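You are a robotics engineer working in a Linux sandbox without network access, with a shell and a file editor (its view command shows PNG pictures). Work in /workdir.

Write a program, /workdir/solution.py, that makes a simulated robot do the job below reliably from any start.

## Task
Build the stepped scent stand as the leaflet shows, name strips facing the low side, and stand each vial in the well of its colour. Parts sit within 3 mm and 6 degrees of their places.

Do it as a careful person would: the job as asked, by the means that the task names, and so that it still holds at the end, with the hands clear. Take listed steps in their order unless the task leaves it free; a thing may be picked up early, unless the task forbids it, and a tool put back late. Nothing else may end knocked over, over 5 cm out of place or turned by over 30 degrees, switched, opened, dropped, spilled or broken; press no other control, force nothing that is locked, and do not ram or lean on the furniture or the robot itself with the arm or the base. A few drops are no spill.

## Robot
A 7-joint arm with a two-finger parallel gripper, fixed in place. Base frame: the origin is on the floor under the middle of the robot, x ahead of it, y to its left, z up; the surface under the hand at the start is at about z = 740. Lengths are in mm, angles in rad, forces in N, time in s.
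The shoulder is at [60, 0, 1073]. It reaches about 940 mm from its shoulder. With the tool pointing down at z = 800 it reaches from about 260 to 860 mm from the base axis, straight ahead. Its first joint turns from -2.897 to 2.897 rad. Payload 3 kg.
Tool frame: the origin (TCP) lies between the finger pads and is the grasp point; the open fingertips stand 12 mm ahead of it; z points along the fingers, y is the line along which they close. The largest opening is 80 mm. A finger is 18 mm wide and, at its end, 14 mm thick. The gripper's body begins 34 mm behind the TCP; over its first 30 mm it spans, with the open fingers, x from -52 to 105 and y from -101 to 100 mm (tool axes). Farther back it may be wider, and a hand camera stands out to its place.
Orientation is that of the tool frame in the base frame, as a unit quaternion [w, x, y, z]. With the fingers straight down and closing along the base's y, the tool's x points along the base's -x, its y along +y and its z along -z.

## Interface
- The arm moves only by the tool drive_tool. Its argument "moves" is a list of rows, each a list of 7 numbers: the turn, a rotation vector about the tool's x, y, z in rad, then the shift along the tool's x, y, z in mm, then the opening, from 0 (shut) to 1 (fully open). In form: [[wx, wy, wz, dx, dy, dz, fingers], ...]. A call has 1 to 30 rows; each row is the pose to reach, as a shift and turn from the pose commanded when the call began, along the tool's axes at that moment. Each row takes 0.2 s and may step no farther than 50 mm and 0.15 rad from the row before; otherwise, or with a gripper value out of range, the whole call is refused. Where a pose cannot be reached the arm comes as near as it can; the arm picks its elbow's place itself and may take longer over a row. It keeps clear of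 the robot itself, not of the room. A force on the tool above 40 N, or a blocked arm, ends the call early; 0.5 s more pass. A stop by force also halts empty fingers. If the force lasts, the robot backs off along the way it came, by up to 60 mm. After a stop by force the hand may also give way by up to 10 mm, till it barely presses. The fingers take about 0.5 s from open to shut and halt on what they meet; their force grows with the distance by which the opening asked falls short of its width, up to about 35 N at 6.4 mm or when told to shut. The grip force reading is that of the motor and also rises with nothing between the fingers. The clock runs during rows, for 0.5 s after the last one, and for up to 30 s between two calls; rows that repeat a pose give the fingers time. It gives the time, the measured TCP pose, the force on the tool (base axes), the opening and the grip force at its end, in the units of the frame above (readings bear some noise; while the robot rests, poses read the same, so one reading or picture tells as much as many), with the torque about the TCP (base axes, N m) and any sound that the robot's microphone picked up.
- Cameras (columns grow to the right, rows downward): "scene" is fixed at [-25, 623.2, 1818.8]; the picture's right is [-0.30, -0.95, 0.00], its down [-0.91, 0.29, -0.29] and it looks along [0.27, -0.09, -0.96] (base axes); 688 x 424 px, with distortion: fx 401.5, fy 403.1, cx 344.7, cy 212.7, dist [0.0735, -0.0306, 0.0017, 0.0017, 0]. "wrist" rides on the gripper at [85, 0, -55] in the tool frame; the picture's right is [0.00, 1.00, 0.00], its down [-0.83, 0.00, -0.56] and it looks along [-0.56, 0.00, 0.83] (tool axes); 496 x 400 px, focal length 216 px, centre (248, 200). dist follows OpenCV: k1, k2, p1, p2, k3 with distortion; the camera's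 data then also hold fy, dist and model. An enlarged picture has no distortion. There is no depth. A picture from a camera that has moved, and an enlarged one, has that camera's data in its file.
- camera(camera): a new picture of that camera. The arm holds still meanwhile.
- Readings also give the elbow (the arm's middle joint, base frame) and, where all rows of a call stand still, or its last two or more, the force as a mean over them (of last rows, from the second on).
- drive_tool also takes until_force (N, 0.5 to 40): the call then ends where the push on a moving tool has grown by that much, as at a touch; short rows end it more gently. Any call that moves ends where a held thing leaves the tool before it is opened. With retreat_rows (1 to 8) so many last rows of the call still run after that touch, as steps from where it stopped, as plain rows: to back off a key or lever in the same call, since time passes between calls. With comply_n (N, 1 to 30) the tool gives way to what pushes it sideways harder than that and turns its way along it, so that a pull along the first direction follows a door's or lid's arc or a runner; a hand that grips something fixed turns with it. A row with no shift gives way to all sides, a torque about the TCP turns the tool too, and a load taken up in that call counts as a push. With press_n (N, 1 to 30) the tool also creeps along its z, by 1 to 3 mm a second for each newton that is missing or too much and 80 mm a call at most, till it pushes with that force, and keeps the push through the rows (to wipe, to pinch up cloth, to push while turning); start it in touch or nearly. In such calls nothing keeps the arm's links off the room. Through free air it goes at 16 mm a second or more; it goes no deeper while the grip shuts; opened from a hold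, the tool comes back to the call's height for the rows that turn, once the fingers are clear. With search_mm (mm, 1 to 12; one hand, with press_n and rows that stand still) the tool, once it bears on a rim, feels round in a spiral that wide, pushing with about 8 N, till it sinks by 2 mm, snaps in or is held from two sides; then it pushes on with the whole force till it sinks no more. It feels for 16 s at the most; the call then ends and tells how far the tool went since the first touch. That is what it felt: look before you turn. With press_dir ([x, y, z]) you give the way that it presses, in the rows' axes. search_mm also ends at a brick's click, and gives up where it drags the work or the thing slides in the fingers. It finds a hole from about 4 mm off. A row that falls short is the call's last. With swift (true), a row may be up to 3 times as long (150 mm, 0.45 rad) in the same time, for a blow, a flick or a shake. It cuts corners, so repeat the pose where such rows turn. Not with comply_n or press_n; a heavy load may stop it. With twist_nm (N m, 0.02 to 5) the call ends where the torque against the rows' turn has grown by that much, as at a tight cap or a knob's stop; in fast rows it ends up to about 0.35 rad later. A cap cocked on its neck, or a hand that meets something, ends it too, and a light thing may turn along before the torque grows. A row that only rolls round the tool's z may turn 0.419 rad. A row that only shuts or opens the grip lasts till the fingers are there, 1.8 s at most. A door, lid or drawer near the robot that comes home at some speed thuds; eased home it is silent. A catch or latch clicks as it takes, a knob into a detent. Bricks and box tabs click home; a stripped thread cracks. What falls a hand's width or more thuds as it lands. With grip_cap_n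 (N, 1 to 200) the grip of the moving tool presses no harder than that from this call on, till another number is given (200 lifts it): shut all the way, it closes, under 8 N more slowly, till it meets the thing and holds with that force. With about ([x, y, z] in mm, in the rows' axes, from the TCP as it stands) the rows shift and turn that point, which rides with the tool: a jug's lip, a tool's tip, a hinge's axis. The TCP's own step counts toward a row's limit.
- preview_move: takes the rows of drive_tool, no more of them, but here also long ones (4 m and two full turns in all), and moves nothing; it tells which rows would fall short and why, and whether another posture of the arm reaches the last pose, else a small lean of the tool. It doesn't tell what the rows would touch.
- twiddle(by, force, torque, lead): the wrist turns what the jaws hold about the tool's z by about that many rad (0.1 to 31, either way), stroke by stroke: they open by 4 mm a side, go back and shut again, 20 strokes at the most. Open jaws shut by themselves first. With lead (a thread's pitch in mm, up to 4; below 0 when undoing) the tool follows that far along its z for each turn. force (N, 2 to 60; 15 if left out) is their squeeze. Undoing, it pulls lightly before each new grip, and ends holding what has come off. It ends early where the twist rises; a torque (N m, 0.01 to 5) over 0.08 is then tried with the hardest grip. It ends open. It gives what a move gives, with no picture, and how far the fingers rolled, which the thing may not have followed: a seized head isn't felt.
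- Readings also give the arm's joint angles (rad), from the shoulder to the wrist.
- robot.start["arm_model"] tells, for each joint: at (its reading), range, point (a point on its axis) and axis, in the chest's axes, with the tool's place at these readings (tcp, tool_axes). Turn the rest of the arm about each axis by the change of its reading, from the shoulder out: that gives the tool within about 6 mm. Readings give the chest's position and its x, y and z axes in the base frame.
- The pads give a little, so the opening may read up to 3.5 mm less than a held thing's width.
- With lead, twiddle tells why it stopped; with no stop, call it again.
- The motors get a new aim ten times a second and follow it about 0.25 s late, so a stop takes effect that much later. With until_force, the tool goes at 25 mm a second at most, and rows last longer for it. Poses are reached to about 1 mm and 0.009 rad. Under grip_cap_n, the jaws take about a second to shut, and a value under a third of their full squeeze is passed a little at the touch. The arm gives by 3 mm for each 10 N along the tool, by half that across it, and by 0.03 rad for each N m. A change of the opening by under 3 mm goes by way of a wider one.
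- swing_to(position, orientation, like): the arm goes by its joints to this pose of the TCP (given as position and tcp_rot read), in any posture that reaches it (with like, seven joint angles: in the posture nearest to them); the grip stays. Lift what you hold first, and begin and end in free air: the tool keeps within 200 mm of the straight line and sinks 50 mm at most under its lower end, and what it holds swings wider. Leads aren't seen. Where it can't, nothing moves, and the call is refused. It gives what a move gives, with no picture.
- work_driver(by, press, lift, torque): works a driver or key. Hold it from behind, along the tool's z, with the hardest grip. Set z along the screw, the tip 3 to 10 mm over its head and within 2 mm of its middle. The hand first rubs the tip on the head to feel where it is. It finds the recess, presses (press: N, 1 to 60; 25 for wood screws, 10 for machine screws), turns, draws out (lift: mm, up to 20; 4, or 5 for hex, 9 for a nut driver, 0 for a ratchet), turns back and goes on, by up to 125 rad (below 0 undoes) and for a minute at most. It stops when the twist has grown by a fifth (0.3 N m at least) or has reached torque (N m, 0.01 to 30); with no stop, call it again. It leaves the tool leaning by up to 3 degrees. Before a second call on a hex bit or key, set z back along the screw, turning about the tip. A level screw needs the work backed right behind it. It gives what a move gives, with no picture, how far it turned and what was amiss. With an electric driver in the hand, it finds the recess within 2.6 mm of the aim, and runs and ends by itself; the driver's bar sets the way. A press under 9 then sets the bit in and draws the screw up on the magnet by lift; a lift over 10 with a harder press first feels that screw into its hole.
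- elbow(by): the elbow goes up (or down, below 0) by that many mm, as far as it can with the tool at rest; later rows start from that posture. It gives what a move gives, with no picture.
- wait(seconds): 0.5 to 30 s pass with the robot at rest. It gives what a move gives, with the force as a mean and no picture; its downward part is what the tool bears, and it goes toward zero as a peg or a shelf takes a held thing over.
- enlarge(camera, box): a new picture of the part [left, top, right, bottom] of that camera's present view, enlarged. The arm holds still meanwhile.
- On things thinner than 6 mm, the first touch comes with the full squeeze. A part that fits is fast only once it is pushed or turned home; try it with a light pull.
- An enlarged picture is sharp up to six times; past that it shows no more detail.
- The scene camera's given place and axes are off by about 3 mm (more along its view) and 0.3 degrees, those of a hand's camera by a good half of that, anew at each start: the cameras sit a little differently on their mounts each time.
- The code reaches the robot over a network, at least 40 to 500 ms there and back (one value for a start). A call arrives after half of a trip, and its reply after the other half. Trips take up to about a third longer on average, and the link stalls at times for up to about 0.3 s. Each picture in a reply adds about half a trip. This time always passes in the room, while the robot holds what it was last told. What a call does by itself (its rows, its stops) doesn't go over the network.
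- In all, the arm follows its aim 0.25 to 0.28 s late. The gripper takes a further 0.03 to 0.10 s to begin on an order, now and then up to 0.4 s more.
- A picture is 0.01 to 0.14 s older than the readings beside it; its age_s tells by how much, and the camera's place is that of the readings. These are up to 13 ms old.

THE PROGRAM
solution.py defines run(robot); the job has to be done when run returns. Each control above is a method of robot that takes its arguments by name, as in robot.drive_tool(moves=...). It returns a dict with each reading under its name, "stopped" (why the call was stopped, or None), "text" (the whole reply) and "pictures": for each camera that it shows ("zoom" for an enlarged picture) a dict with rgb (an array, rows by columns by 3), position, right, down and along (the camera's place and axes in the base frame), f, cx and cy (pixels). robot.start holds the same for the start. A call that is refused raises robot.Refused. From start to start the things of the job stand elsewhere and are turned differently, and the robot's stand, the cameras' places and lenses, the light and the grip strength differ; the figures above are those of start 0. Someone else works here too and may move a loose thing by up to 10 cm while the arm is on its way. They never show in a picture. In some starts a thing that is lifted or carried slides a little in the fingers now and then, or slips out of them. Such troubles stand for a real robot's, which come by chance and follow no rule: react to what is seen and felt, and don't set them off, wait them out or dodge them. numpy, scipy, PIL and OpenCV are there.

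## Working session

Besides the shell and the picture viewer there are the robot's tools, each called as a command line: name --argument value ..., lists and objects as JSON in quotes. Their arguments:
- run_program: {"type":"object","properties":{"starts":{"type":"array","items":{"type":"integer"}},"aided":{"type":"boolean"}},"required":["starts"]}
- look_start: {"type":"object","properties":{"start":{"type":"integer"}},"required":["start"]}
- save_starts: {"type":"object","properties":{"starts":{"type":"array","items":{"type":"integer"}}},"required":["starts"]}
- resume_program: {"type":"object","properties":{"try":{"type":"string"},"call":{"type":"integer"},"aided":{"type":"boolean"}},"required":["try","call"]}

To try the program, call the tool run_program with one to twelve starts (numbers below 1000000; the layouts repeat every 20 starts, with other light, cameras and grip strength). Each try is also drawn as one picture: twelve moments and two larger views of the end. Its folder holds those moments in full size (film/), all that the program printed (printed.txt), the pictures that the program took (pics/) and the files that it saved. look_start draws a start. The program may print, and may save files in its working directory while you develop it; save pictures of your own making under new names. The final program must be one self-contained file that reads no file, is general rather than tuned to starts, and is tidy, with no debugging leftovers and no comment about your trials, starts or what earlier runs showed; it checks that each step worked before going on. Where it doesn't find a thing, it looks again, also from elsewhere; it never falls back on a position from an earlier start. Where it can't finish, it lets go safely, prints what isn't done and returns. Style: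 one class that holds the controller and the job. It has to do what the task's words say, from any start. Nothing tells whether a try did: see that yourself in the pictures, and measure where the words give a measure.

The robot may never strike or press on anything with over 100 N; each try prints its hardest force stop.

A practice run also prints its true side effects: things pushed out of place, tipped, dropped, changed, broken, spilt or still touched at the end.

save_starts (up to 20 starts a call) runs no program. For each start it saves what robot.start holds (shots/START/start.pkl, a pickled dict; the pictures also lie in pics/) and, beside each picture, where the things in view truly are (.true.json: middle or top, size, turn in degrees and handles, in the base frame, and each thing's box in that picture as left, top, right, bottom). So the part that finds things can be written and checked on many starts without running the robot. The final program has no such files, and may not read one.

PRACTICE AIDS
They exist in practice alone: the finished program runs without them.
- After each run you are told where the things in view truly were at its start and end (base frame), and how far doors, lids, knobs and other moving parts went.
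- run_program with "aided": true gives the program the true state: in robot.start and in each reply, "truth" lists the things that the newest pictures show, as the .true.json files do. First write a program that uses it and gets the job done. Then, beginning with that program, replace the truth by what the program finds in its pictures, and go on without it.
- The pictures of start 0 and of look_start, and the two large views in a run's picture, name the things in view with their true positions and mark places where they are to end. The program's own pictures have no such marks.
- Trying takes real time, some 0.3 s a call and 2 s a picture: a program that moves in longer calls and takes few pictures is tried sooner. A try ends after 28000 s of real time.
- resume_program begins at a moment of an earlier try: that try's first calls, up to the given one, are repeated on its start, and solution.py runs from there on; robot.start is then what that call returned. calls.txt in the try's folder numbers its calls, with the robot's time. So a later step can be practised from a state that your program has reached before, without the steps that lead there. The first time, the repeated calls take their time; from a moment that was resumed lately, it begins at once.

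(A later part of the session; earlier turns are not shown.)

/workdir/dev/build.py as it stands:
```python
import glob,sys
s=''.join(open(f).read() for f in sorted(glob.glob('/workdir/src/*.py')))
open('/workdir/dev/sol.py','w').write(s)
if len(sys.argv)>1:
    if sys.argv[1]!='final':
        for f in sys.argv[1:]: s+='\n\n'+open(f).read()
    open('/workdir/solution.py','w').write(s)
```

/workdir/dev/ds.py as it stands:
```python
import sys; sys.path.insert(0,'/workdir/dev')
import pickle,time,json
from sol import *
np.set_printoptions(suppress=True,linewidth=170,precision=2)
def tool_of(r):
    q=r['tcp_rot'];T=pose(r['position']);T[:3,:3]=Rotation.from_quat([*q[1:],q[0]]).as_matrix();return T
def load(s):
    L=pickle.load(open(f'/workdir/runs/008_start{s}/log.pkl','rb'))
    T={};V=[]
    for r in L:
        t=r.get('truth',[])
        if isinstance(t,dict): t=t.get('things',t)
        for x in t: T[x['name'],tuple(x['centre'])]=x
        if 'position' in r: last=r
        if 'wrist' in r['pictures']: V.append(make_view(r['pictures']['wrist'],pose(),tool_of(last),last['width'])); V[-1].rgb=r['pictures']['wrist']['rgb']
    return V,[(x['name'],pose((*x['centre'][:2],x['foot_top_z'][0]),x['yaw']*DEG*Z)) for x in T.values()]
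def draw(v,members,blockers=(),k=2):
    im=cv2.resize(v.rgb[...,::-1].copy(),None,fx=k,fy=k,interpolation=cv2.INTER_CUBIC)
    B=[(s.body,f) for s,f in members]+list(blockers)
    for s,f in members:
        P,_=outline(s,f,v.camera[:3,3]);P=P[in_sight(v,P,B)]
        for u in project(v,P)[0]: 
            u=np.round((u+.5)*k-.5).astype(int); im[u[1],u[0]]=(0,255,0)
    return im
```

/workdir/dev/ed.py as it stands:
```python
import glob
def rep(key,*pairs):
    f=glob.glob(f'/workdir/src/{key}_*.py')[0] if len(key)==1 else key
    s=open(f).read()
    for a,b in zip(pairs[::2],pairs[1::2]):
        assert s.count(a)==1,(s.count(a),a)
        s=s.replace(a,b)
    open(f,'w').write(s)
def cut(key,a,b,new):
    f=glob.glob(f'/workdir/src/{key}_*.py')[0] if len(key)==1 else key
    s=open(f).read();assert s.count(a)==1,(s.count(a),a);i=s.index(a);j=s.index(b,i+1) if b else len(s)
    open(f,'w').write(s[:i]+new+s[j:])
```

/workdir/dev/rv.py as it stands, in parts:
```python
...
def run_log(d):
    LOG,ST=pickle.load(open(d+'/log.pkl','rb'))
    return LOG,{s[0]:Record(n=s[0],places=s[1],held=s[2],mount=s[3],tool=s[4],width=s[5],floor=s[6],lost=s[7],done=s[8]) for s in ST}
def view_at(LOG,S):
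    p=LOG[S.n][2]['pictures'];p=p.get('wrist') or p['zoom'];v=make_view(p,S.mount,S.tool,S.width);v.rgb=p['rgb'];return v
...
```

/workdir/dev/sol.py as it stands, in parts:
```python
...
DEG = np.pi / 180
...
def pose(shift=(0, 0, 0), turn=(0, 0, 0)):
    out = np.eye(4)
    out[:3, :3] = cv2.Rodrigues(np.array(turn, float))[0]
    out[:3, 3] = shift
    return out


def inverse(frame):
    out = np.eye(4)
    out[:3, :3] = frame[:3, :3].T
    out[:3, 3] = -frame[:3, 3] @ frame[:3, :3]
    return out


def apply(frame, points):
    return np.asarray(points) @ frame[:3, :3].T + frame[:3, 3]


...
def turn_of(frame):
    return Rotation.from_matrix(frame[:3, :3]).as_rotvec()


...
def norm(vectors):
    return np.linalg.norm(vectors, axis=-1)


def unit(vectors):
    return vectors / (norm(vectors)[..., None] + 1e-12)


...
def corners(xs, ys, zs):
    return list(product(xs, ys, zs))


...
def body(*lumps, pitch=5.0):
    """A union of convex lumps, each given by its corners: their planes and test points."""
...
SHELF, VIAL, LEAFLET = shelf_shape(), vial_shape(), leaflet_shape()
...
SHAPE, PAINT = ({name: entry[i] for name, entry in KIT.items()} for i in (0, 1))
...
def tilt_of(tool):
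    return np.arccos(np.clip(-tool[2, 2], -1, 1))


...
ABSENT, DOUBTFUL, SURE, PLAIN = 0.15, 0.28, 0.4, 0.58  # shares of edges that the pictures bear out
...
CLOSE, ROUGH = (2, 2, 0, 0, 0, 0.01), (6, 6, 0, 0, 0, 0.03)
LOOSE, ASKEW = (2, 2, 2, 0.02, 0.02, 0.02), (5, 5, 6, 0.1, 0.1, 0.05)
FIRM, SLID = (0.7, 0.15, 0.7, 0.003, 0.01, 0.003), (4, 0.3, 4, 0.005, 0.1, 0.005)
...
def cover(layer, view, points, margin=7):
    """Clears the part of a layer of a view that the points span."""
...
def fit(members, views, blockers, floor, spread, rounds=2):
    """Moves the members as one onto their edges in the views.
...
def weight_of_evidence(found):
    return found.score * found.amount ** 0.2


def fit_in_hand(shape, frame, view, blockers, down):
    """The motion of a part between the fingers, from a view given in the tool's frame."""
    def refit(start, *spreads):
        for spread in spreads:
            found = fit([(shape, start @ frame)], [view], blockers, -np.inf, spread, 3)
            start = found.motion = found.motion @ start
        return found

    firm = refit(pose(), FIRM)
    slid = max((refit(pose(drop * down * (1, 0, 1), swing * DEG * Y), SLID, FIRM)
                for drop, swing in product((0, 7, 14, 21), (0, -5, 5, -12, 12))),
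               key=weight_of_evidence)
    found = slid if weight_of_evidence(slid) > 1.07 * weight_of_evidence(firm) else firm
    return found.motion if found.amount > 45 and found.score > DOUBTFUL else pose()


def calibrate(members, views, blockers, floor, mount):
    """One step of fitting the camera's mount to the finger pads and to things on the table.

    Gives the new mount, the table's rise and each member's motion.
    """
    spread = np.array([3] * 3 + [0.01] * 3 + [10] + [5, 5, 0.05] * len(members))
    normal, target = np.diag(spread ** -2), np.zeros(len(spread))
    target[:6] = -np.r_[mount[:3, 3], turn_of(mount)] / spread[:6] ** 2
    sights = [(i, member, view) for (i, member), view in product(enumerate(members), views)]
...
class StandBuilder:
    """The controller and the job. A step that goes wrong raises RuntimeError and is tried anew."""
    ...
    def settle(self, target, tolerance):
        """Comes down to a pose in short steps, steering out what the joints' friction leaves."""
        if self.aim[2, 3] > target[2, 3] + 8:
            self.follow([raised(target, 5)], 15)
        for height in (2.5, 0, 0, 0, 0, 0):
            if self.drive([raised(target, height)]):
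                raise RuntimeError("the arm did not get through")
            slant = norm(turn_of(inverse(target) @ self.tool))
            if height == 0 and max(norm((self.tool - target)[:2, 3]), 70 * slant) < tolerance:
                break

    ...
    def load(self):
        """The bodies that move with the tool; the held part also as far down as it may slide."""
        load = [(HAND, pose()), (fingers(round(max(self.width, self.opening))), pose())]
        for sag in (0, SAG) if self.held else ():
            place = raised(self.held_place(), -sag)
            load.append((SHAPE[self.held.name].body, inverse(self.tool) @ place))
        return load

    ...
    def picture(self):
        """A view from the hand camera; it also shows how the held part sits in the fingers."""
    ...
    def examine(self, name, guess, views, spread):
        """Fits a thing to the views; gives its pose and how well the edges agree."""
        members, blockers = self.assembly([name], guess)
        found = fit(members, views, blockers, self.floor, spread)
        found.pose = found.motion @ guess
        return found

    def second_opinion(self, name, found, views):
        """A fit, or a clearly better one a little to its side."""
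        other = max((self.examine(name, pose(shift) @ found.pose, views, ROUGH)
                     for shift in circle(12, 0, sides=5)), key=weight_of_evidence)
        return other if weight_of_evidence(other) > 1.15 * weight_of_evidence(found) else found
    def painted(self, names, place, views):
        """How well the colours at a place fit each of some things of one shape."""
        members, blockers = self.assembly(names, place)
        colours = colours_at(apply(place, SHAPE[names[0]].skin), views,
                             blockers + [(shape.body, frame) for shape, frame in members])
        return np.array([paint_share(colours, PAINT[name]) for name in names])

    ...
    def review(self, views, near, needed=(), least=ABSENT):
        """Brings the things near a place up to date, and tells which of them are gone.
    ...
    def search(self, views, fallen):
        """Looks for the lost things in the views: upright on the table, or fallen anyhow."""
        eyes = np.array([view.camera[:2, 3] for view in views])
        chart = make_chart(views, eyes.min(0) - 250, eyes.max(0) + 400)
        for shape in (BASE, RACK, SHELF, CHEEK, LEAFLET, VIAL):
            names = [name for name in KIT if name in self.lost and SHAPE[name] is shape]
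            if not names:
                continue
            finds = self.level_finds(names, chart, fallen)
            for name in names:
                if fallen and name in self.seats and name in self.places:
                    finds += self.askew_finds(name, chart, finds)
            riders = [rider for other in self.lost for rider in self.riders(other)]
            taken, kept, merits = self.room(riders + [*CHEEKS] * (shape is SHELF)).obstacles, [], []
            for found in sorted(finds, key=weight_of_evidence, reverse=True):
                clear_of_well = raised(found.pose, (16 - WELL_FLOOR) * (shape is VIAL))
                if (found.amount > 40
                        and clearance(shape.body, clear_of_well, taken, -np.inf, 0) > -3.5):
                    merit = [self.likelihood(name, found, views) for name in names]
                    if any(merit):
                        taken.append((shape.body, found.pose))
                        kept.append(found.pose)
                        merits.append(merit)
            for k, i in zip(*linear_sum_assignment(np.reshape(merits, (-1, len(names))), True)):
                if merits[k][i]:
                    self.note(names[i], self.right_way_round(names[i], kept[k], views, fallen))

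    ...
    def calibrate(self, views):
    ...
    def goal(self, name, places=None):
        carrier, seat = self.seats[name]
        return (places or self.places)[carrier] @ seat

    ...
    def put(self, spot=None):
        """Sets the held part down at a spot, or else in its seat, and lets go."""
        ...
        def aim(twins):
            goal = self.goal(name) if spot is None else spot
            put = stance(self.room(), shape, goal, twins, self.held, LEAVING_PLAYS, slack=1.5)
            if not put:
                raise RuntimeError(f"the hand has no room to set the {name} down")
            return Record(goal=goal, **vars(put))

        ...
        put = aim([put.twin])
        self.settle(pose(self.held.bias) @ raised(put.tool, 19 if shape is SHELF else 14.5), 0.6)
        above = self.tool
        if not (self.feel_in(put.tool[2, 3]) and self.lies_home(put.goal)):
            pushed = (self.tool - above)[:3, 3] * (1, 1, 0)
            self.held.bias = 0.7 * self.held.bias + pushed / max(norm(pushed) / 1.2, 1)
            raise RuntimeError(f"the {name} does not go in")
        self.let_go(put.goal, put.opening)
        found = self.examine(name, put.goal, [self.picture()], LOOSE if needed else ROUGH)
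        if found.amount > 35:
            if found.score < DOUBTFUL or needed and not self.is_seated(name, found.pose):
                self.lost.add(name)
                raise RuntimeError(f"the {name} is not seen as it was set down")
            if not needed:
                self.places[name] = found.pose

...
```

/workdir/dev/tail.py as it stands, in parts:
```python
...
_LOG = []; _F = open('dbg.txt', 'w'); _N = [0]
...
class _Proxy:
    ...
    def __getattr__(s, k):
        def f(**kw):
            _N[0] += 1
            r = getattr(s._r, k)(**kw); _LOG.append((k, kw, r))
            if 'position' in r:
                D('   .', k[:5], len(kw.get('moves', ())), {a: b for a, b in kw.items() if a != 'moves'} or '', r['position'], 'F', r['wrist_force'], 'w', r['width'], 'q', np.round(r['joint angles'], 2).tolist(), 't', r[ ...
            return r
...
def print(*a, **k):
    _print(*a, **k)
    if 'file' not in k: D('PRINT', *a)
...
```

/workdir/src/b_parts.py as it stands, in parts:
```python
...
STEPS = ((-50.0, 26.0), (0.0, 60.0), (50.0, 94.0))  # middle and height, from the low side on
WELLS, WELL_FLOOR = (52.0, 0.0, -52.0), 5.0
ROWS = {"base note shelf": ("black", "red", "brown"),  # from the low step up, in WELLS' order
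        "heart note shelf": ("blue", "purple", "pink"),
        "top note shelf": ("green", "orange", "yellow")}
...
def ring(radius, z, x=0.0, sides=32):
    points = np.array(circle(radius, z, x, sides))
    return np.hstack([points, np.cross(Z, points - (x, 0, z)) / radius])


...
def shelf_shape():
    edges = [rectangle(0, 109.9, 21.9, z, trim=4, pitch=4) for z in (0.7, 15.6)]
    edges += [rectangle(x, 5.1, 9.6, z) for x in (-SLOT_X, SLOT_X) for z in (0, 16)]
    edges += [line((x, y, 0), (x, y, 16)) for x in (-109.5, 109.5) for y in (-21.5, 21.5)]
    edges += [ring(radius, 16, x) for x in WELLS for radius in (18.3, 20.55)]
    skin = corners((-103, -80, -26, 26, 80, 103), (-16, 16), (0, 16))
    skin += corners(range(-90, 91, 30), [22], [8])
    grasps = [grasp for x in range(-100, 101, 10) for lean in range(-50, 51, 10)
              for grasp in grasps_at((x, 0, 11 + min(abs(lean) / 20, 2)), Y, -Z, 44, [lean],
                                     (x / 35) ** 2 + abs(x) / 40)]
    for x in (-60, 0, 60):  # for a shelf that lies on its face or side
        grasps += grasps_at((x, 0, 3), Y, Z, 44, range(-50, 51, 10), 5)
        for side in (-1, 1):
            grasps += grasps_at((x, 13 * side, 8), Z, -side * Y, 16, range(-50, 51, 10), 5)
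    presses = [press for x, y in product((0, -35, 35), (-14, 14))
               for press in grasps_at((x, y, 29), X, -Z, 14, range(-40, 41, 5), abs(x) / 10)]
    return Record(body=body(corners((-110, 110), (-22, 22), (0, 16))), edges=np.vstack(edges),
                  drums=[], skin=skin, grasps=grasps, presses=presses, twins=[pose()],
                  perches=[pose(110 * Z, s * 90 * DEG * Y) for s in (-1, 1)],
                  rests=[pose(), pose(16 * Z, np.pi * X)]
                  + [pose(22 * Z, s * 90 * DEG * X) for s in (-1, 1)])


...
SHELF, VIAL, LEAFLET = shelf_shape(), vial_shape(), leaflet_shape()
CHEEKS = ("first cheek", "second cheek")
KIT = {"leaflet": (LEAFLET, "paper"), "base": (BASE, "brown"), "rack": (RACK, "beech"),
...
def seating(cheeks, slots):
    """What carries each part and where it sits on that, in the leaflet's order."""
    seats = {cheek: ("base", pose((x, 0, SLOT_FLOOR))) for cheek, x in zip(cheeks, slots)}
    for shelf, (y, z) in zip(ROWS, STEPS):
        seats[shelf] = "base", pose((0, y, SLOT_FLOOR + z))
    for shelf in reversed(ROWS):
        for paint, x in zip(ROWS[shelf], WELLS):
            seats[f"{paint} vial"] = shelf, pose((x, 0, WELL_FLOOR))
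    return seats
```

```bash
cd /workdir && grep -B10 -m1 "red vial is not seen" runs/023_start109/dbg.txt | cut -c1-200;  grep -B6 -m1 "brown vial is not seen" runs/023_start109/dbg.txt | cut -c1-200; grep "ex put" runs/023_*/dbg.txt | awk '{print}' | sed 's/runs.023_start//; s/.dbg.txt//' | grep vial | python3 -c "
import sys,re
R=[]
for l in sys.stdin:
    m=re.search(r'\] (\d\.\d+) (\d+) paint (\S+)/',l);R.append((float(m[1]),int(m[2]),m[3],l.split(':')[0],l.split()[3]))
print(sorted(R)[:15])"
```

```text
431    . drive 1  [676.4, 428.3, 854.6] F [0.9, 0.6, 0.2] w 20.7 q [0.7, 0.88, -0.06, 1.3, -0.25, 0.95, 1.62] t 655.7  
432    . drive 1  [677.4, 425.9, 851.5] F [-0.4, 0.0, -0.5] w 20.7 q [0.69, 0.88, -0.06, 1.31, -0.26, 0.94, 1.61] t 656.4  
433    . drive 1  [677.1, 426.8, 851.5] F [0.0, -0.4, -0.8] w 20.7 q [0.7, 0.89, -0.06, 1.3, -0.26, 0.94, 1.61] t 657.2  
433   settled 4 [-0.  -0.1 -0.2] [0.1 0.  0.2]
434    . drive 10 {'until_force': 8, 'comply_n': 1.5} [676.7, 427.9, 847.5] F [-0.9, -0.3, 0.3] w 20.7 q [0.7, 0.9, -0.06, 1.3, -0.25, 0.94, 1.61] t 658.8 stopped in row 6: the force on the tool chang
434   lowered None over 15.3 [-0.4  1.1 -4. ] [0. 0. 0.]
435    . drive 8 {'press_n': 8, 'press_dir': [0.24883031051030344, 0.0020603337740710687, 0.9685449042744922], 'comply_n': 1.5} [676.6, 428.0, 838.6] F [-1.7, -1.8, 8.4] w 20.7 q [0.7, 0.91, -0.06, 1.
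436    . drive 2  [676.5, 428.0, 838.7] F [0.4, -0.1, -0.5] w 32.8 q [0.7, 0.91, -0.06, 1.3, -0.25, 0.93, 1.62] t 663.0  
437    . drive 8  [676.7, 427.0, 874.2] F [-0.1, 0.4, 0.2] w 32.8 q [0.7, 0.85, -0.06, 1.31, -0.25, 0.97, 1.6] t 665.1  
438   ex put red vial [673.5 431.6 782.6] 0.53 132 paint 0.95/0 [-2.9  3.1  2. ] [1.5 1.7 0. ]
438 PRINT At the red vial: the red vial is not seen as it was set down.
467   settled 4 [-0.4 -0.1  0.9] [ 0.1  0.1 -0.3]
468    . drive 11 {'until_force': 8, 'comply_n': 1.5} [712.8, 464.9, 836.1] F [-1.6, 1.2, 0.5] w 20.6 q [0.6, 1.19, 0.16, 0.79, -0.44, 1.17, 1.64] t 720.5 stopped in row 11: the force on the tool chan
468   lowered None over 6.3 [ -0.2   0.4 -14.1] [-0.1  0.  -0. ]
469    . drive 2  [712.8, 464.9, 836.0] F [0.6, -0.5, -0.9] w 32.6 q [0.6, 1.19, 0.16, 0.79, -0.44, 1.17, 1.64] t 721.6  
470    . drive 9  [713.5, 466.3, 885.3] F [0.2, 0.4, -0.9] w 32.6 q [0.6, 1.13, 0.16, 0.78, -0.42, 1.24, 1.62] t 724.0  
471   ex put brown vial [711.  467.7 783. ] 0.40 131 paint 0.86/0 [-2.9  3.4  2.4] [ 2.1  1.1 -0. ]
471 PRINT At the brown vial: the brown vial is not seen as it was set down.
[(0.34, 130, '1.00', '109', 'black'), (0.37, 130, '1.00', '103', 'black'), (0.4, 105, '1.00', '109', 'pink'), (0.4, 127, '1.00', '104', 'black'), (0.4, 130, '1.00', '107', 'black'), (0.4, 131, '0.86', '109', 'brown'), (0.41, 130, '1.00', '102', 'black'), (0.43, 129, '0.95', '100', 'brown'), (0.43, 130, '0.95', '107', 'brown'), (0.44, 88, '0.95', '117', 'black'), (0.44, 128, '1.00', '100', 'black'), (0.44, 130, '0.95', '103', 'brown'), (0.45, 129, '1.00', '117', 'brown'), (0.46, 129, '1.00', '102', 'brown'), (0.48, 115, '0.95', '116', 'brown')]
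```

```bash
cd /workdir && cat dev/rv2.py | head -40; cat dev/rv.py | head -30; cat dev/t20.py; cd dev; python3 rv2.py 2 023_start109:438 023_start109:471 023_start117:339 023_start117:341; ls -t ../view | head -3
```

```text
from rv import *
I=[]
for a in sys.argv[2:]:
    d,n=a.split(':');LOG,ST=run_log('runs/'+d);I.append(overlay(LOG,ST,int(n),2))
k=float(sys.argv[1]);I=[cv2.resize(i,None,fx=k/2,fy=k/2,interpolation=cv2.INTER_AREA) for i in I]
c=2 if len(I) in(2,4) else 3
while len(I)%c and len(I)>c:I.append(I[0]*0)
cv2.imwrite('/workdir/view/a.png',np.vstack([np.hstack(I[i:i+c]) for i in range(0,len(I),c)]))
# overlay of the believed state on logged pictures: rv.py run out zoom n1 n2 ...
from ds import *
def run_log(d):
    LOG,ST=pickle.load(open(d+'/log.pkl','rb'))
    return LOG,{s[0]:Record(n=s[0],places=s[1],held=s[2],mount=s[3],tool=s[4],width=s[5],floor=s[6],lost=s[7],done=s[8]) for s in ST}
def view_at(LOG,S):
    p=LOG[S.n][2]['pictures'];p=p.get('wrist') or p['zoom'];v=make_view(p,S.mount,S.tool,S.width);v.rgb=p['rgb'];return v
def overlay(LOG,ST,n,k=2):
    n=max(m for m in ST if m<=n);S=ST[n];v=view_at(LOG,S)
    nx=[m for m in ST if m>n];P=ST[min(nx)].places if nx else S.places
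    M=[(SHAPE[a],f) for a,f in S.places.items() if a not in S.lost]
    if S.held:M.append((SHAPE[S.held[0]],S.tool@inverse(S.held[1])))
    im=draw(v,M,k=k);cv2.putText(im,str(n),(5,25),0,.8,(255,255,255),2);return im
if __name__=='__main__':
    LOG,ST=run_log(sys.argv[1]);k=int(sys.argv[2]);I=[overlay(LOG,ST,int(n),k) for n in sys.argv[3:]]
    c=2 if k>1 else 3
    while len(I)%c and len(I)>c:I.append(I[0]*0)
    cv2.imwrite('/workdir/view/a.png',np.vstack([np.hstack(I[i:i+c]) for i in range(0,len(I),c)]))
# replay find_lost on logged views: t20.py RUN:first_picture_after
from rv import *
for a in sys.argv[1:]:
    d,n=a.split(':');LOG,ST=run_log('runs/'+d);ns=[m for m in sorted(ST) if m>int(n)];S=ST[ns[0]]
    B=StandBuilder(Record(start=LOG[0][2],Refused=KeyError));B.places,B.lost,B.done,B.floor=dict(S.places),set(S.lost),set(S.done),S.floor
    B.seats=max([seating(CHEEKS[::i],(-k*SLOT_X,k*SLOT_X)) for i in (1,-1) for k in (1,-1)],key=lambda s:sum(norm((B.places['base']@s[c][1]-B.places[c])[:3,3])<9 for c in CHEEKS if c in B.done))
    def vw(m):
        v=view_at(LOG,ST[m]);h=ST[m].held
        if h:cover(v.clear,v,apply(ST[m].tool@inverse(h[1]),SHAPE[h[0]].body.points))
        return v
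    B.views_round=lambda p:[vw(m) for m in ns[:3]];B.survey=lambda:[vw(m) for m in ns[3:14]];t=time.time();B.find_lost()
    print(a,*[(k[:10],B.places[k][:3,3].round().astype(int).tolist(),round(B.places[k][2,2],1).item()) for k in B.places if norm((B.places[k]-S.places[k])[:3,3])>4],B.lost or '',S.done-B.done or '','%.0fs'%(time.time()-t),flush=True)
a.png
plans.png
b.pngTraceback (most recent call last):
  File "/workdir/dev/rv2.py", line 4, in <module>
    d,n=a.split(':');LOG,ST=run_log('runs/'+d);I.append(overlay(LOG,ST,int(n),2))
                            ~~~~~~~^^^^^^^^^^^
  File "/workdir/dev/rv.py", line 4, in run_log
    LOG,ST=pickle.load(open(d+'/log.pkl','rb'))
                       ~~~~^^^^^^^^^^^^^^^^^^^
FileNotFoundError: [Errno 2] No such file or directory: 'runs/023_start109/log.pkl'
```

```bash
cd /workdir && python3 dev/rv2.py 1.6 023_start109:438 023_start109:471 023_start117:339 023_start117:341; cat dev/ds.py | head -40; grep -n "SLID\|fit <" runs/023_start117/dbg.txt | awk -F: '$1>900' | head -20; grep -c SLID runs/023_*/dbg.txt
```

```text
import sys; sys.path.insert(0,'/workdir/dev')
import pickle,time,json
from sol import *
np.set_printoptions(suppress=True,linewidth=170,precision=2)
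def tool_of(r):
    q=r['tcp_rot'];T=pose(r['position']);T[:3,:3]=Rotation.from_quat([*q[1:],q[0]]).as_matrix();return T
def load(s):
    L=pickle.load(open(f'/workdir/runs/008_start{s}/log.pkl','rb'))
    T={};V=[]
    for r in L:
        t=r.get('truth',[])
        if isinstance(t,dict): t=t.get('things',t)
        for x in t: T[x['name'],tuple(x['centre'])]=x
        if 'position' in r: last=r
        if 'wrist' in r['pictures']: V.append(make_view(r['pictures']['wrist'],pose(),tool_of(last),last['width'])); V[-1].rgb=r['pictures']['wrist']['rgb']
    return V,[(x['name'],pose((*x['centre'][:2],x['foot_top_z'][0]),x['yaw']*DEG*Z)) for x in T.values()]
def draw(v,members,blockers=(),k=2):
    im=cv2.resize(v.rgb[...,::-1].copy(),None,fx=k,fy=k,interpolation=cv2.INTER_CUBIC)
    B=[(s.body,f) for s,f in members]+list(blockers)
    for s,f in members:
        P,_=outline(s,f,v.camera[:3,3]);P=P[in_sight(v,P,B)]
        for u in project(v,P)[0]: 
            u=np.round((u+.5)*k-.5).astype(int); im[u[1],u[0]]=(0,255,0)
    return im
935:339   fit <hand> 0.50 51 [ 0.3 -0.   0.4] [-0.  -0.1 -0. ]
948:341 SLID 0.53 69 [-10.3  -0.1   5.7] [ 0.1 13.6  0.1]
963:345 SLID 0.56 56 [ 7.8 -0.2 -1.3] [  0. -12.   0.]
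976:347 SLID 0.52 68 [-6.4  0.3  3.3] [ 0.1 10.4  0.1]
991:351 SLID 0.57 57 [ 6.7 -0.2 -1.8] [  0.  -10.8   0. ]
1004:353 SLID 0.56 55 [ 2.3  0.  -1.4] [-0.   1.7 -0. ]
1050:376   fit <hand> 0.63 93 [-0.5 -0.1 -0.1] [ 0.   0.3 -0. ]
1061:378   fit <hand> 0.62 92 [ 0.2  0.2 -0.4] [-0.   0.1  0. ]
1106:405   fit <hand> 0.58 93 [-0.4  0.3 -0.2] [-0.   0.3  0. ]
1118:407   fit <hand> 0.51 92 [ 0.1 -0.1 -0.7] [-0.   0.1  0. ]
runs/023_start100/dbg.txt:1
runs/023_start102/dbg.txt:1
runs/023_start103/dbg.txt:1
runs/023_start104/dbg.txt:1
runs/023_start107/dbg.txt:0
runs/023_start109/dbg.txt:3
runs/023_start116/dbg.txt:0
runs/023_start117/dbg.txt:7
```

View /workdir/view/a.png

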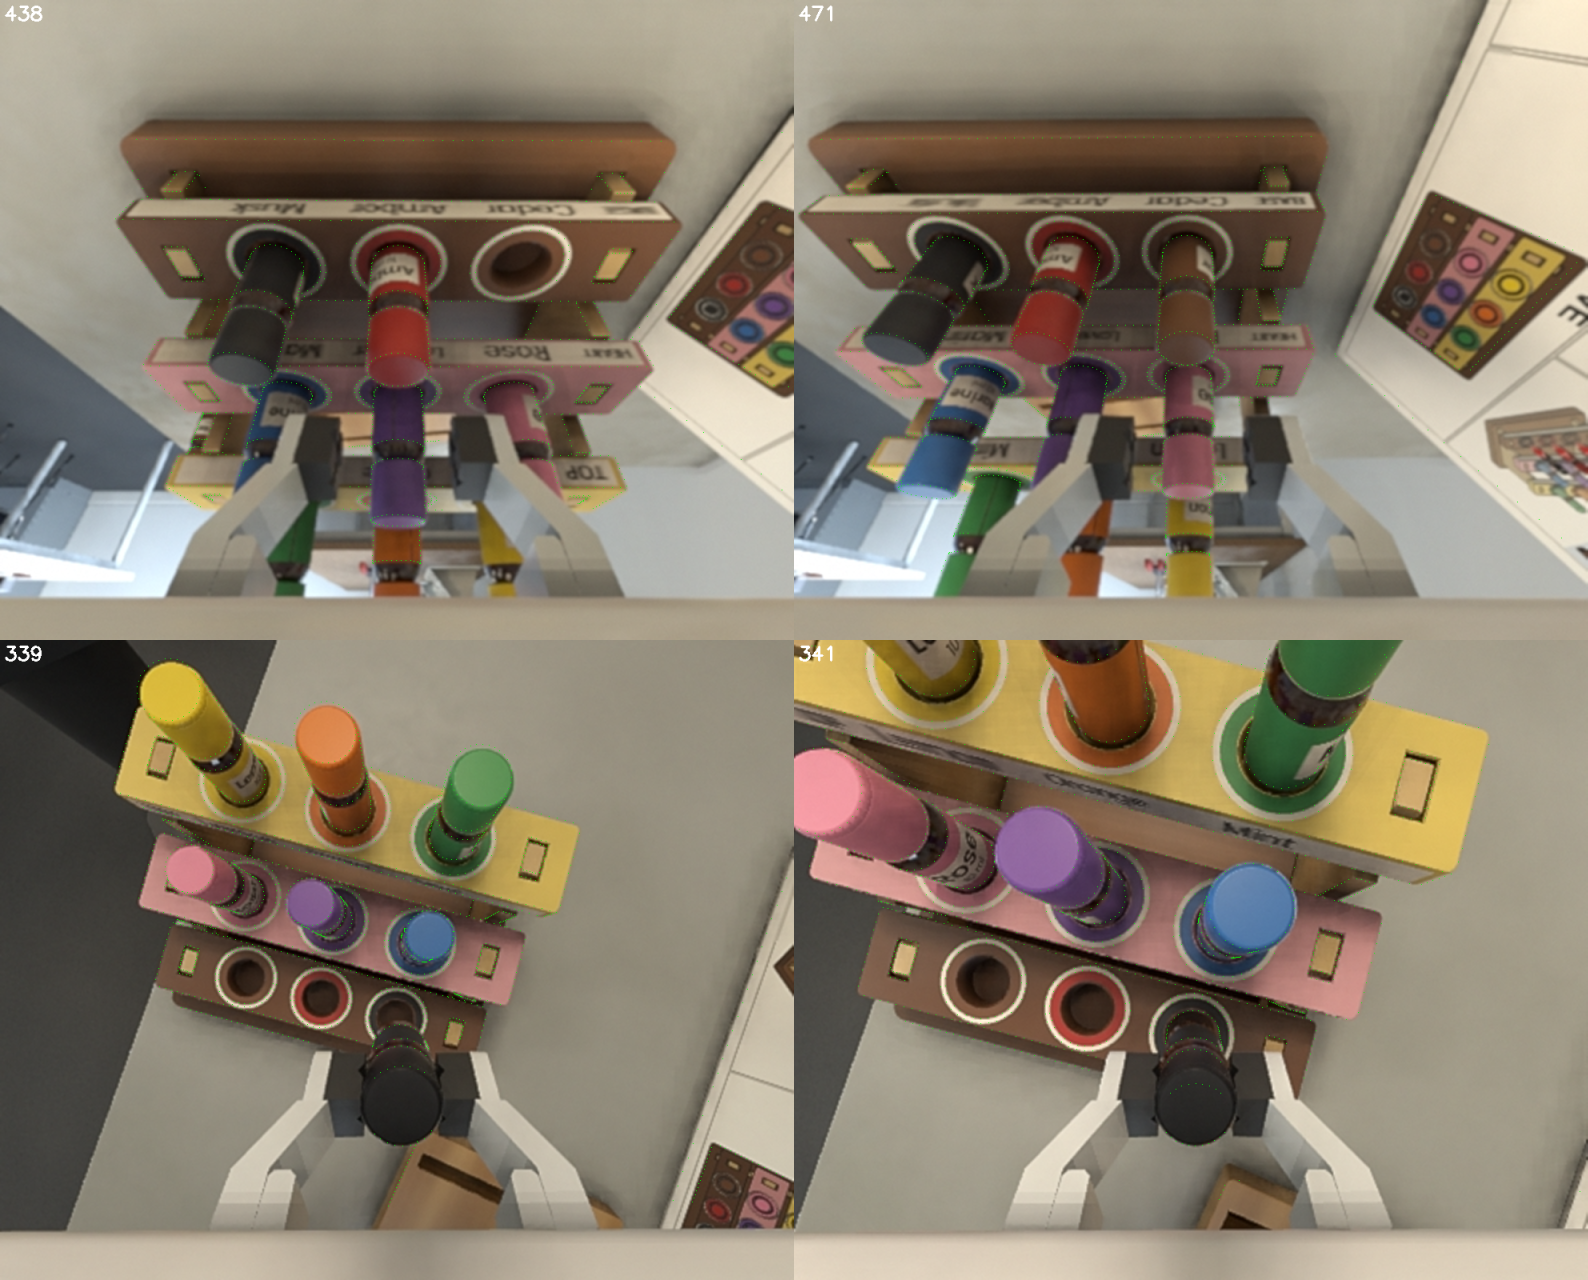

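```bash
cd /workdir && cat dev/t12.py; for d in runs/018_* runs/021_* runs/023_*; do awk -v d=$(basename $d) '/ PUT /{n=$3" "$4} /SLID/{print d,n,$0}' $d/dbg.txt; done | sed 's/  */ /g'
```

```text
# in-hand scan: at each picture with a held part, start from the pose believed at the first picture's *prior*
from rv import *
import sol
for d in sys.argv[1:]:
    LOG,ST=run_log(d);prev=None;out=[];cnt=0
    for n in sorted(ST):
        S=ST[n]
        if not S.held:prev=None;continue
        name=S.held[0];sh=SHAPE[name]
        if prev is None:
            prev=min((g.pose for g in sh.grasps),key=lambda p:norm((p-S.held[1])[:3]@(0,0,60,1)).sum()+norm((p-S.held[1])[:3]@(60,0,0,1)).sum())
            if '018_start64' in d and n==152:prev=[g.pose for g in sh.grasps if norm(g.pose[:3,3]-(-100.5,0,14.5))<.2 and g.pose[0,0]*S.held[1][0,0]>0][0]
        v=view_at(LOG,S);back=inverse(S.tool);v.camera=back@v.camera
        bl=[(SHAPE[k].body,back@p) for k,p in S.places.items() if k not in S.lost]
        fr=inverse(prev);f0=fit([(sh,fr)],[v],bl,-np.inf,FIRM,3);m=fit_in_hand(sh,fr,v,bl,-S.tool[2,:3]);f1=fit([(sh,m@fr)],[v],bl,-np.inf,FIRM)
        cnt+=1;dm=inverse(f0.motion)@m
        if norm(dm[:3,3])>1 or norm(turn_of(dm))>.02 or norm(turn_of(m))>.03 or norm(m[:3,3])>2:
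            print(d[5:],n,name[:6],name[-5:],m[:3,3].round(1)[[0,2]],round(turn_of(m)[1]/DEG,1),'firm %.2f/%d now %.2f/%d'%(f0.score,f0.amount,f1.score,f1.amount),flush=True)
        prev=prev@inverse(m)
018_start64 top note 152 SLID 0.92 184 [-6.2 -0. 8.5] [ 0.2 23.1 -0.1]
018_start65 purple vial 315 SLID 0.62 84 [ 3.7 -0.7 -0.7] [ 0.2 -6.2 -0. ]
018_start73 black vial 340 SLID 0.56 93 [ 3. 0.4 -2.2] [-0. -1.4 0. ]
021_start61 heart note 128 SLID 0.79 245 [0.1 0.4 3.2] [-0. -0.3 0. ]
021_start61 purple vial 282 SLID 0.64 101 [-0.8 -0.4 12.4] [0.1 0.9 0. ]
021_start74 second cheek 41 SLID 0.68 126 [-0.8 -0.1 10.7] [ 0. 0.6 -0. ]
021_start74 second cheek 53 SLID 0.80 123 [ 0. -0.1 -1.9] [ 0. 2.4 -0.7]
021_start84 black vial 334 SLID 0.51 62 [-2.5 0.2 1. ] [-0.1 -1.9 -0. ]
023_start100 heart note 124 SLID 0.83 244 [0.6 0.1 8.1] [ 0.1 -0.3 -0.1]
023_start102 first cheek 69 SLID 0.61 142 [-1.3 -0.6 3.1] [ 0.2 -0.2 -0.1]
023_start103 pink vial 334 SLID 0.61 67 [ 1.8 0.5 -0.7] [ 0.2 -2.9 0.1]
023_start104 black vial 354 SLID 0.46 95 [ 0.4 0.2 -0.7] [-0.1 -2.6 0.1]
023_start109 purple vial 342 SLID 0.59 57 [-0.6 0.7 0.8] [0.1 3. 0.1]
023_start109 red vial 427 SLID 0.60 96 [ 2.1 0.5 -2.1] [-0.1 -0.9 0. ]
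023_start109 brown vial 461 SLID 0.57 88 [ 2.2 0.2 -1.8] [ 0.1 -1.1 -0. ]
023_start117 blue vial 264 SLID 0.63 84 [ 1.5 -0.1 -0.6] [-0.1 -7.5 -0. ]
023_start117 blue vial 266 SLID 0.63 55 [-1.9 -0. 0.9] [ 0. 9.7 -0. ]
023_start117 black vial 341 SLID 0.53 69 [-10.3 -0.1 5.7] [ 0.1 13.6 0.1]
023_start117 black vial 345 SLID 0.56 56 [ 7.8 -0.2 -1.3] [ 0. -12. 0.]
023_start117 black vial 347 SLID 0.52 68 [-6.4 0.3 3.3] [ 0.1 10.4 0.1]
023_start117 black vial 351 SLID 0.57 57 [ 6.7 -0.2 -1.8] [ 0. -10.8 0. ]
023_start117 black vial 353 SLID 0.56 55 [ 2.3 0. -1.4] [-0. 1.7 -0. ]
```

```bash
cd /workdir/dev && PYTHONPATH=. python3 - <<'E'
from ed import *
cut('d','def fit_in_hand(','def calibrate(','''def fit_in_hand(shape, frame, view, blockers, down):
    """The motion of a part between the fingers, from a view given in the tool's frame.

    Any motion but a slide downward has to be borne out the better, the larger it is.
    """
    def refit(start, *spreads):
        for spread in spreads:
            found = fit([(shape, start @ frame)], [view], blockers, -np.inf, spread, 3)
            start = found.motion = found.motion @ start
        return found

    def credit(found):
        shift = found.motion[:3, 3]
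        oddness = norm(shift - max(shift @ down, 0) * down) / 30 + norm(turn_of(found.motion))
        return weight_of_evidence(found) / (1 + oddness)

    firm = refit(pose(), FIRM)
    slid = max((refit(pose(drop * down * (1, 0, 1), swing * DEG * Y), SLID, FIRM)
                for drop, swing in product((0, 7, 14, 21), (0, -5, 5, -12, 12))), key=credit)
    found = slid if credit(slid) > 1.05 * credit(firm) else firm
    return found.motion if found.amount > 45 and found.score > DOUBTFUL else pose()


''')
E
cd /workdir; python3 dev/build.py; cat > dev/t21.py <<'E'
# synthetic in-hand perturbations: old vs new fit_in_hand
from rv import *
import sol,importlib.util
sp=importlib.util.spec_from_file_location('old','/workdir/dev/keep/run023.py');old=importlib.util.module_from_spec(sp);sp.loader.exec_module(old)
R={}
for d in sys.argv[1:]:
    LOG,ST=run_log(d);prev=None;rng=np.random.default_rng(1)
    for n in sorted(ST):
        S=ST[n]
        if not S.held:prev=None;continue
        name=S.held[0];sh=SHAPE[name]
        v=view_at(LOG,S);back=inverse(S.tool);v.camera=back@v.camera
        bl=[(SHAPE[k].body,back@p) for k,p in S.places.items() if k not in S.lost];down=-S.tool[2,:3]
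        if sh is VIAL:
            if prev is None: prev=min((g.pose for g in sh.grasps),key=lambda p:norm((p-S.held[1])[:3]@(0,0,60,1)).sum()+norm((p-S.held[1])[:3]@(60,0,0,1)).sum())
            if norm((prev-S.held[1])[:3,3])>8 and 'start61' in d:continue
            tr=inverse(prev);tr=fit([(sh,tr)],[v],bl,-np.inf,FIRM,3).motion@tr
        else: tr=inverse(S.held[1])
        for kind,m in (('none',pose(rng.normal(size=3)*(.6,0,.6))),('drop',pose(rng.uniform(3,15)*down)),('swing',pose(rng.uniform(0,5)*down,rng.choice([-1,1])*rng.uniform(4,12)*DEG*Y))):
            fr=inverse(m)@tr
            e=[norm(apply(M.fit_in_hand(sh,fr,v,bl,down)@fr,sh.body.points)-apply(tr,sh.body.points)).max() for M in (old,sol)]
            R.setdefault((name.split()[-1],kind),[]).append(e)
for k,e in sorted(R.items()):
    e=np.array(e);print(k,len(e),'>2:',(e>2).sum(0),'>4:',(e>4).sum(0),'max',e.max(0))
E
export OMP_NUM_THREADS=1; (python3 dev/t21.py runs/023_start117 runs/023_start109 runs/018_start65 > /tmp/a.txt 2>&1 & python3 dev/t21.py runs/018_start73 runs/021_start84 runs/023_start104 > /tmp/b.txt 2>&1; wait; cat /tmp/a.txt /tmp/b.txt)
```

```text
Traceback (most recent call last):
  File "/workdir/dev/t21.py", line 12, in <module>
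    v=view_at(LOG,S);back=inverse(S.tool);v.camera=back@v.camera
  File "/workdir/dev/rv.py", line 7, in view_at
    p=LOG[S.n][2]['pictures'];p=p.get('wrist') or p['zoom'];v=make_view(p,S.mount,S.tool,S.width);v.rgb=p['rgb'];return v
                                                  ~^^^^^^^^
KeyError: 'zoom'
('cheek', 'drop') 18 >2: [3 1] >4: [0 0] max [2.61 2.61]
('cheek', 'none') 18 >2: [0 0] >4: [0 0] max [0.45 0.45]
('cheek', 'swing') 18 >2: [2 0] >4: [0 0] max [2.44 0.6 ]
('shelf', 'drop') 27 >2: [0 0] >4: [0 0] max [1.87 1.87]
('shelf', 'none') 27 >2: [0 0] >4: [0 0] max [1.26 1.26]
('shelf', 'swing') 27 >2: [3 2] >4: [3 2] max [33.49  4.28]
('vial', 'drop') 54 >2: [14 11] >4: [12 10] max [13.09 13.09]
('vial', 'none') 54 >2: [2 1] >4: [1 1] max [4.55 4.55]
('vial', 'swing') 54 >2: [15 12] >4: [12 12] max [9.53 9.53]
```

```bash
cd /workdir/dev && PYTHONPATH=. python3 - <<'E'
from ed import *
import pickle
rep('tail.py',"r = getattr(s._r, k)(**kw); _LOG.append((k, kw, r))","_LOG.append((k, kw, {})); r = getattr(s._r, k)(**kw); _LOG[-1] = (k, kw, r)")
f='/workdir/runs/023_start117/log.pkl';L,S=pickle.load(open(f,'rb'))
L.insert(342,('x',{},{}));L.insert(348,('x',{},{}));pickle.dump((L,S),open(f,'wb'))
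rep('t21.py',"            R.setdefault(","""            if e[1]>4 and kind!='swing':
                f0=fit([(sh,fr)],[v],bl,-np.inf,FIRM,3);f1=fit([(sh,tr)],[v],bl,-np.inf,FIRM,3)
                print(d[-3:],n,name[:5],kind,'%.0f err %.0f'%(norm(m[:3,3]),e[1]),'view %.0f'%(np.arccos(unit(apply(inverse(tr),v.camera[:3,3])-54*Z)[2])/DEG),'firm %.2f/%d true %.2f/%d'%(f0.score,f0.amount,f1.score,f1.amount))
            R.setdefault(""")
E
cd /workdir; export OMP_NUM_THREADS=1; (python3 dev/t21.py runs/023_start117 runs/023_start109 runs/018_start65 > /tmp/a.txt 2>&1 & python3 dev/t21.py runs/018_start73 runs/021_start84 runs/023_start104 > /tmp/b.txt 2>&1; wait; cat /tmp/a.txt; grep -v "^(" /tmp/b.txt)
```

```text
117 266 blue  drop 7 err 6 view 51 firm 0.26/58 true 0.54/58
117 292 purpl drop 13 err 13 view 56 firm 0.16/44 true 0.43/43
117 315 pink  drop 11 err 11 view 56 firm 0.09/43 true 0.52/34
109 315 blue  drop 7 err 7 view 56 firm 0.08/28 true 0.62/20
('cheek', 'drop') 21 >2: [0 0] >4: [0 0] max [0.92 0.92]
('cheek', 'none') 21 >2: [0 0] >4: [0 0] max [0.28 0.28]
('cheek', 'swing') 21 >2: [0 0] >4: [0 0] max [0.88 0.88]
('shelf', 'drop') 30 >2: [0 0] >4: [0 0] max [0.81 0.8 ]
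('shelf', 'none') 30 >2: [0 0] >4: [0 0] max [0.41 0.41]
('shelf', 'swing') 30 >2: [0 0] >4: [0 0] max [0.76 0.76]
('vial', 'drop') 60 >2: [15  7] >4: [9 4] max [14.55 13.09]
('vial', 'none') 60 >2: [8 3] >4: [4 0] max [14.5   2.62]
('vial', 'swing') 60 >2: [13  9] >4: [8 6] max [13.59 12.43]
t73 260 blue  drop 7 err 7 view 54 firm 0.22/40 true 0.57/38
t73 286 purpl drop 13 err 13 view 55 firm 0.08/41 true 0.53/29
t73 314 pink  drop 11 err 11 view 55 firm 0.11/41 true 0.57/34
t84 258 blue  drop 7 err 7 view 61 firm 0.22/26 true 0.79/18
t84 281 purpl drop 13 err 13 view 56 firm 0.20/40 true 0.42/33
t84 305 pink  drop 11 err 11 view 56 firm 0.12/45 true 0.47/38
t84 334 black none 1 err 5 view 36 firm 0.44/66 true 0.44/66
t84 334 black drop 7 err 4 view 36 firm 0.28/60 true 0.44/66
104 271 blue  drop 7 err 7 view 61 firm 0.21/28 true 0.78/18
104 296 purpl drop 13 err 13 view 56 firm 0.12/39 true 0.50/28
104 323 pink  drop 11 err 11 view 56 firm 0.19/41 true 0.42/33
```

```bash
cd /workdir; grep "brown vial" runs/023_start109/dbg.txt | awk '$1>471' | grep "\[71[0-9]\.\|PRINT\|TAKE" | sed 's/  */ /g' | awk '{k=$1" "$3; if(c[k]++<3)print}' | cut -c1-140; grep " camer" runs/023_start109/dbg.txt | tail -3; python3 - <<'E'
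import sys;sys.path.insert(0,'dev')
from rv import *
LOG,ST=run_log('runs/023_start109');print([n for n in sorted(ST) if n>470])
E
```

```text
479 ex <genexpr> brown vial [713.8 463.9 780.6] 0.27 281 paint 1.00/0 [-0.2 -0.5 0. ] [-0. 0. -0.]
479 ex <genexpr> brown vial [713.8 463.9 780.6] 0.27 281 paint 1.00/0 [ 0.2 -1.1 0. ] [-0. 0. -0.]
479 ex <genexpr> brown vial [715.4 506.7 750.9] 0.48 63 paint 1.00/0 [ 0.8 -1.4 0. ] [ 0. -0. -0.1]
508 ex <genexpr> brown vial [713.9 463.9 780.6] 0.25 520 paint 0.98/0 [-0. -0.5 0. ] [-0. 0. -0.]
508 ex <genexpr> brown vial [713.9 463.9 780.6] 0.25 520 paint 0.98/0 [ 0.3 -1.1 0. ] [-0. 0. -0.]
508 ex <genexpr> brown vial [712.8 456.9 780.7] 0.27 509 paint 0.97/0 [-1.1 -7. 0.1] [-6.9 1. -0. ]
508 PRINT At the brown vial: not found: brown vial.
515 ex <genexpr> brown vial [713.5 463.9 780.6] 0.25 287 paint 1.00/0 [-0.4 -0.4 0. ] [-0. 0. -0.]
515 ex <genexpr> brown vial [713.5 463.9 780.6] 0.26 287 paint 1.00/0 [-0.3 -1. 0. ] [-0. 0. 0.]
515 ex <genexpr> brown vial [714.8 314.4 750.9] 0.47 13 paint 1.00/0 [ 0.6 3.3 -0. ] [-0. 0. 0.1]
547 ex <genexpr> brown vial [713.6 464.1 780.6] 0.30 611 paint 0.94/0 [-0.3 -0.3 0. ] [-0. 0. -0.]
547 ex <genexpr> brown vial [713.6 464.1 780.6] 0.30 611 paint 0.94/0 [-0.1 -0.9 0. ] [-0. 0. 0.]
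547 ex <genexpr> brown vial [713.7 464.1 780.6] 0.30 611 paint 0.94/0 [ -3.7 -11.4 0. ] [-0. 0. -0.]
554 ex review brown vial [713.6 464.1 780.6] 0.35 262 paint 1.00/0 [-0.2 0.4 0. ] [-0. 0. -0.]
[471, 474, 477, 479, 482, 486, 488, 490, 492, 495, 497, 499, 501, 503, 508, 511, 513, 515, 518, 523, 525, 527, 529, 534, 539, 541, 543, 545, 547, 550, 552, 554]
```

```bash
cd /workdir; cat > dev/t22.py <<'E'
# scores of vials at their seats, present vs absent, over triples of high views
from rv import *
R={}
for d in sys.argv[1:]:
    try:LOG,ST=run_log(d)
    except Exception:continue
    ns=sorted(ST)
    ok=lambda S:'base' in S.places and set(ROWS)<=S.done and not S.lost&{'base',*ROWS} and S.tool[2,3]>900 and norm((S.tool-S.places['base'])[:2,3])<140
    ns=[n for n in ns if ok(ST[n])]
    def vw(m):
        v=view_at(LOG,ST[m]);h=ST[m].held
        if h:cover(v.clear,v,apply(ST[m].tool@inverse(h[1]),SHAPE[h[0]].body.points))
        return v
    G=[ns[i:i+3] for i in range(len(ns)-2) if ns[i+2]-ns[i]<9 and all(tilt_of(ST[m].tool)<.03 and ST[m].tool[2,3]>960 for m in ns[i:i+3])]
    for g in G:
        S=ST[g[-1]];V=[vw(m) for m in g]
        B=StandBuilder(Record(start=LOG[0][2],Refused=KeyError));B.places,B.lost,B.done,B.floor=dict(S.places),set(S.lost),set(S.done),S.floor
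        B.review(V,B.places['base'],ROWS)
        if B.lost&{'base',*ROWS}:continue
        for n in B.seats:
            if 'vial' in n and (n in S.done or n not in S.lost):
                f=B.examine(n,B.goal(n),V,ROUGH if n not in S.done else CLOSE);p=B.painted([n],f.pose,V)[0]
                if norm((f.pose-B.goal(n))[:3,3])<3.5:R.setdefault((n.split()[0],n in S.done),[]).append((f.score,p))
for k,e in sorted(R.items()):
    e=np.array(e);print(k,len(e),np.sort(e[:,0])[:5] if k[1] else e[np.argsort(-e[:,0])][:4].round(2).tolist())
E
OMP_NUM_THREADS=1 python3 dev/t22.py runs/01[5-9]_* runs/02[0-3]_*
```

```text
('black', False) 31 [[0.0, 0.0], [0.0, 0.0], [0.0, 0.0], [0.0, 0.0]]
('black', True) 26 [0.31 0.31 0.31 0.34 0.34]
('blue', False) 4 [[0.14, 0.12], [0.11, 0.04], [0.11, 0.06], [0.1, 0.03]]
('blue', True) 73 [0. 0. 0. 0. 0.]
('brown', False) 26 [[0.32, 0.81], [0.3, 0.81], [0.23, 0.72], [0.23, 0.8]]
('brown', True) 24 [0.35 0.38 0.4  0.41 0.41]
('green', True) 76 [0. 0. 0. 0. 0.]
('orange', False) 1 [[0.17, 0.08]]
('orange', True) 73 [0.39 0.46 0.49 0.49 0.5 ]
('pink', False) 3 [[0.19, 0.48], [0.14, 0.54], [0.09, 0.3]]
('pink', True) 30 [0.41 0.45 0.45 0.45 0.48]
('purple', False) 2 [[0.15, 0.04], [0.08, 0.03]]
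('purple', True) 62 [0.4  0.42 0.42 0.42 0.42]
('red', False) 4 [[0.45, 0.0], [0.13, 0.19], [0.12, 0.2], [0.09, 0.08]]
('red', True) 26 [0.43 0.44 0.45 0.46 0.47]
('yellow', False) 2 [[0.17, 0.36], [0.15, 0.12]]
('yellow', True) 73 [0.45 0.45 0.5  0.51 0.53]
```

```bash
cd /workdir/dev && PYTHONPATH=. python3 - <<'E'
from ed import *
rep('b','''CHEEKS = ("first''','''WELL_RING = Record(body=body(corners((-22, 22), (-22, 22), (0, WELL_DEPTH))), drums=[],
                   edges=np.vstack([ring(radius, WELL_DEPTH) for radius in RING_RADII]))
CHEEKS = ("first''',
'WELLS, WELL_FLOOR = (52.0, 0.0, -52.0), 5.0','WELLS, WELL_DEPTH, RING_RADII = (52.0, 0.0, -52.0), 11.0, (18.3, 20.55)',
'for radius in (18.3, 20.55)]','for radius in RING_RADII]',
'pose((x, 0, WELL_FLOOR))','pose((x, 0, 16 - WELL_DEPTH))')
rep('d','def fit_in_hand(','''def ring_masked(place, views, blockers):
    """From -1 to 1, how far the ring round a well is hidden where a vial in it would hide it."""
    bare, masked = (fit([(WELL_RING, place)], views, blockers + vial, -np.inf, (1, 1, 0, 0, 0, 0))
                    for vial in ([], [(VIAL.body, place)]))
    behind = max(bare.amount - masked.amount, 0)
    shown = np.clip(bare.score * bare.amount - masked.score * masked.amount, 0, behind)
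    return (masked.score * behind - 2 * shown) / (behind + 10)


def fit_in_hand(''')
rep('f','(16 - WELL_FLOOR) * (shape is VIAL)','WELL_DEPTH * (shape is VIAL)',
'''        found.pose = found.motion @ guess
        return found
''','''        found.pose = found.motion @ guess
        if SHAPE[name] is VIAL and found.pose[2, 2] > 0.98 and any(
                norm(apply(self.places[shelf], (x, 0, 16 - WELL_DEPTH)) - found.pose[:3, 3]) < 5
                for shelf, x in product(ROWS, WELLS) if shelf not in self.lost):
            found.score += 0.25 * ring_masked(found.pose, views, blockers)
        return found
''',
'''        if self.aim[2, 3] > target[2, 3] + 8:
''','''        way = inverse(self.aim) @ target
        if norm(way[:3, 3]) > 9 or norm(turn_of(way)) > 0.05:
''',
'''        found = self.examine(name, put.goal, [self.picture()], LOOSE if needed else ROUGH)
''','''        found = self.examine(name, put.goal, [self.picture()],
                             LOOSE if needed and shape is not VIAL else CLOSE if needed else ROUGH)
''')
rep('t22.py',"(n in S.done or n not in S.lost):","(n in S.done or n not in S.lost or 't109' in d):\n                if 't109' in d and n in S.lost:S.done.add(n)")
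E
cd /workdir; python3 dev/build.py; grep -n WELL_FLOOR src/*; OMP_NUM_THREADS=1 python3 dev/t22.py runs/01[5-9]_* runs/02[0-3]_*
```

```text
('black', False) 31 [[0.0, 0.0], [0.0, 0.0], [0.0, 0.0], [0.0, 0.0]]
('black', True) 26 [0.42 0.45 0.45 0.46 0.47]
('blue', False) 4 [[-0.0, 0.12], [-0.05, 0.04], [-0.05, 0.06], [-0.05, 0.03]]
('blue', True) 73 [0. 0. 0. 0. 0.]
('brown', False) 26 [[0.22, 0.81], [0.21, 0.81], [0.08, 0.7], [0.08, 0.74]]
('brown', True) 26 [0.36 0.38 0.41 0.51 0.54]
('green', True) 76 [0. 0. 0. 0. 0.]
('orange', False) 1 [[0.04, 0.08]]
('orange', True) 73 [0.48 0.56 0.57 0.57 0.59]
('pink', False) 3 [[0.07, 0.48], [0.07, 0.54], [-0.01, 0.3]]
('pink', True) 30 [0.48 0.49 0.49 0.5  0.53]
('purple', False) 2 [[0.0, 0.04], [-0.05, 0.03]]
('purple', True) 62 [0.47 0.49 0.5  0.51 0.51]
('red', False) 4 [[0.45, 0.0], [-0.05, 0.08], [-0.06, 0.2], [-0.07, 0.19]]
('red', True) 27 [0.54 0.55 0.55 0.57 0.58]
('yellow', False) 2 [[0.04, 0.36], [0.03, 0.12]]
('yellow', True) 73 [0.5  0.52 0.55 0.55 0.56]
```

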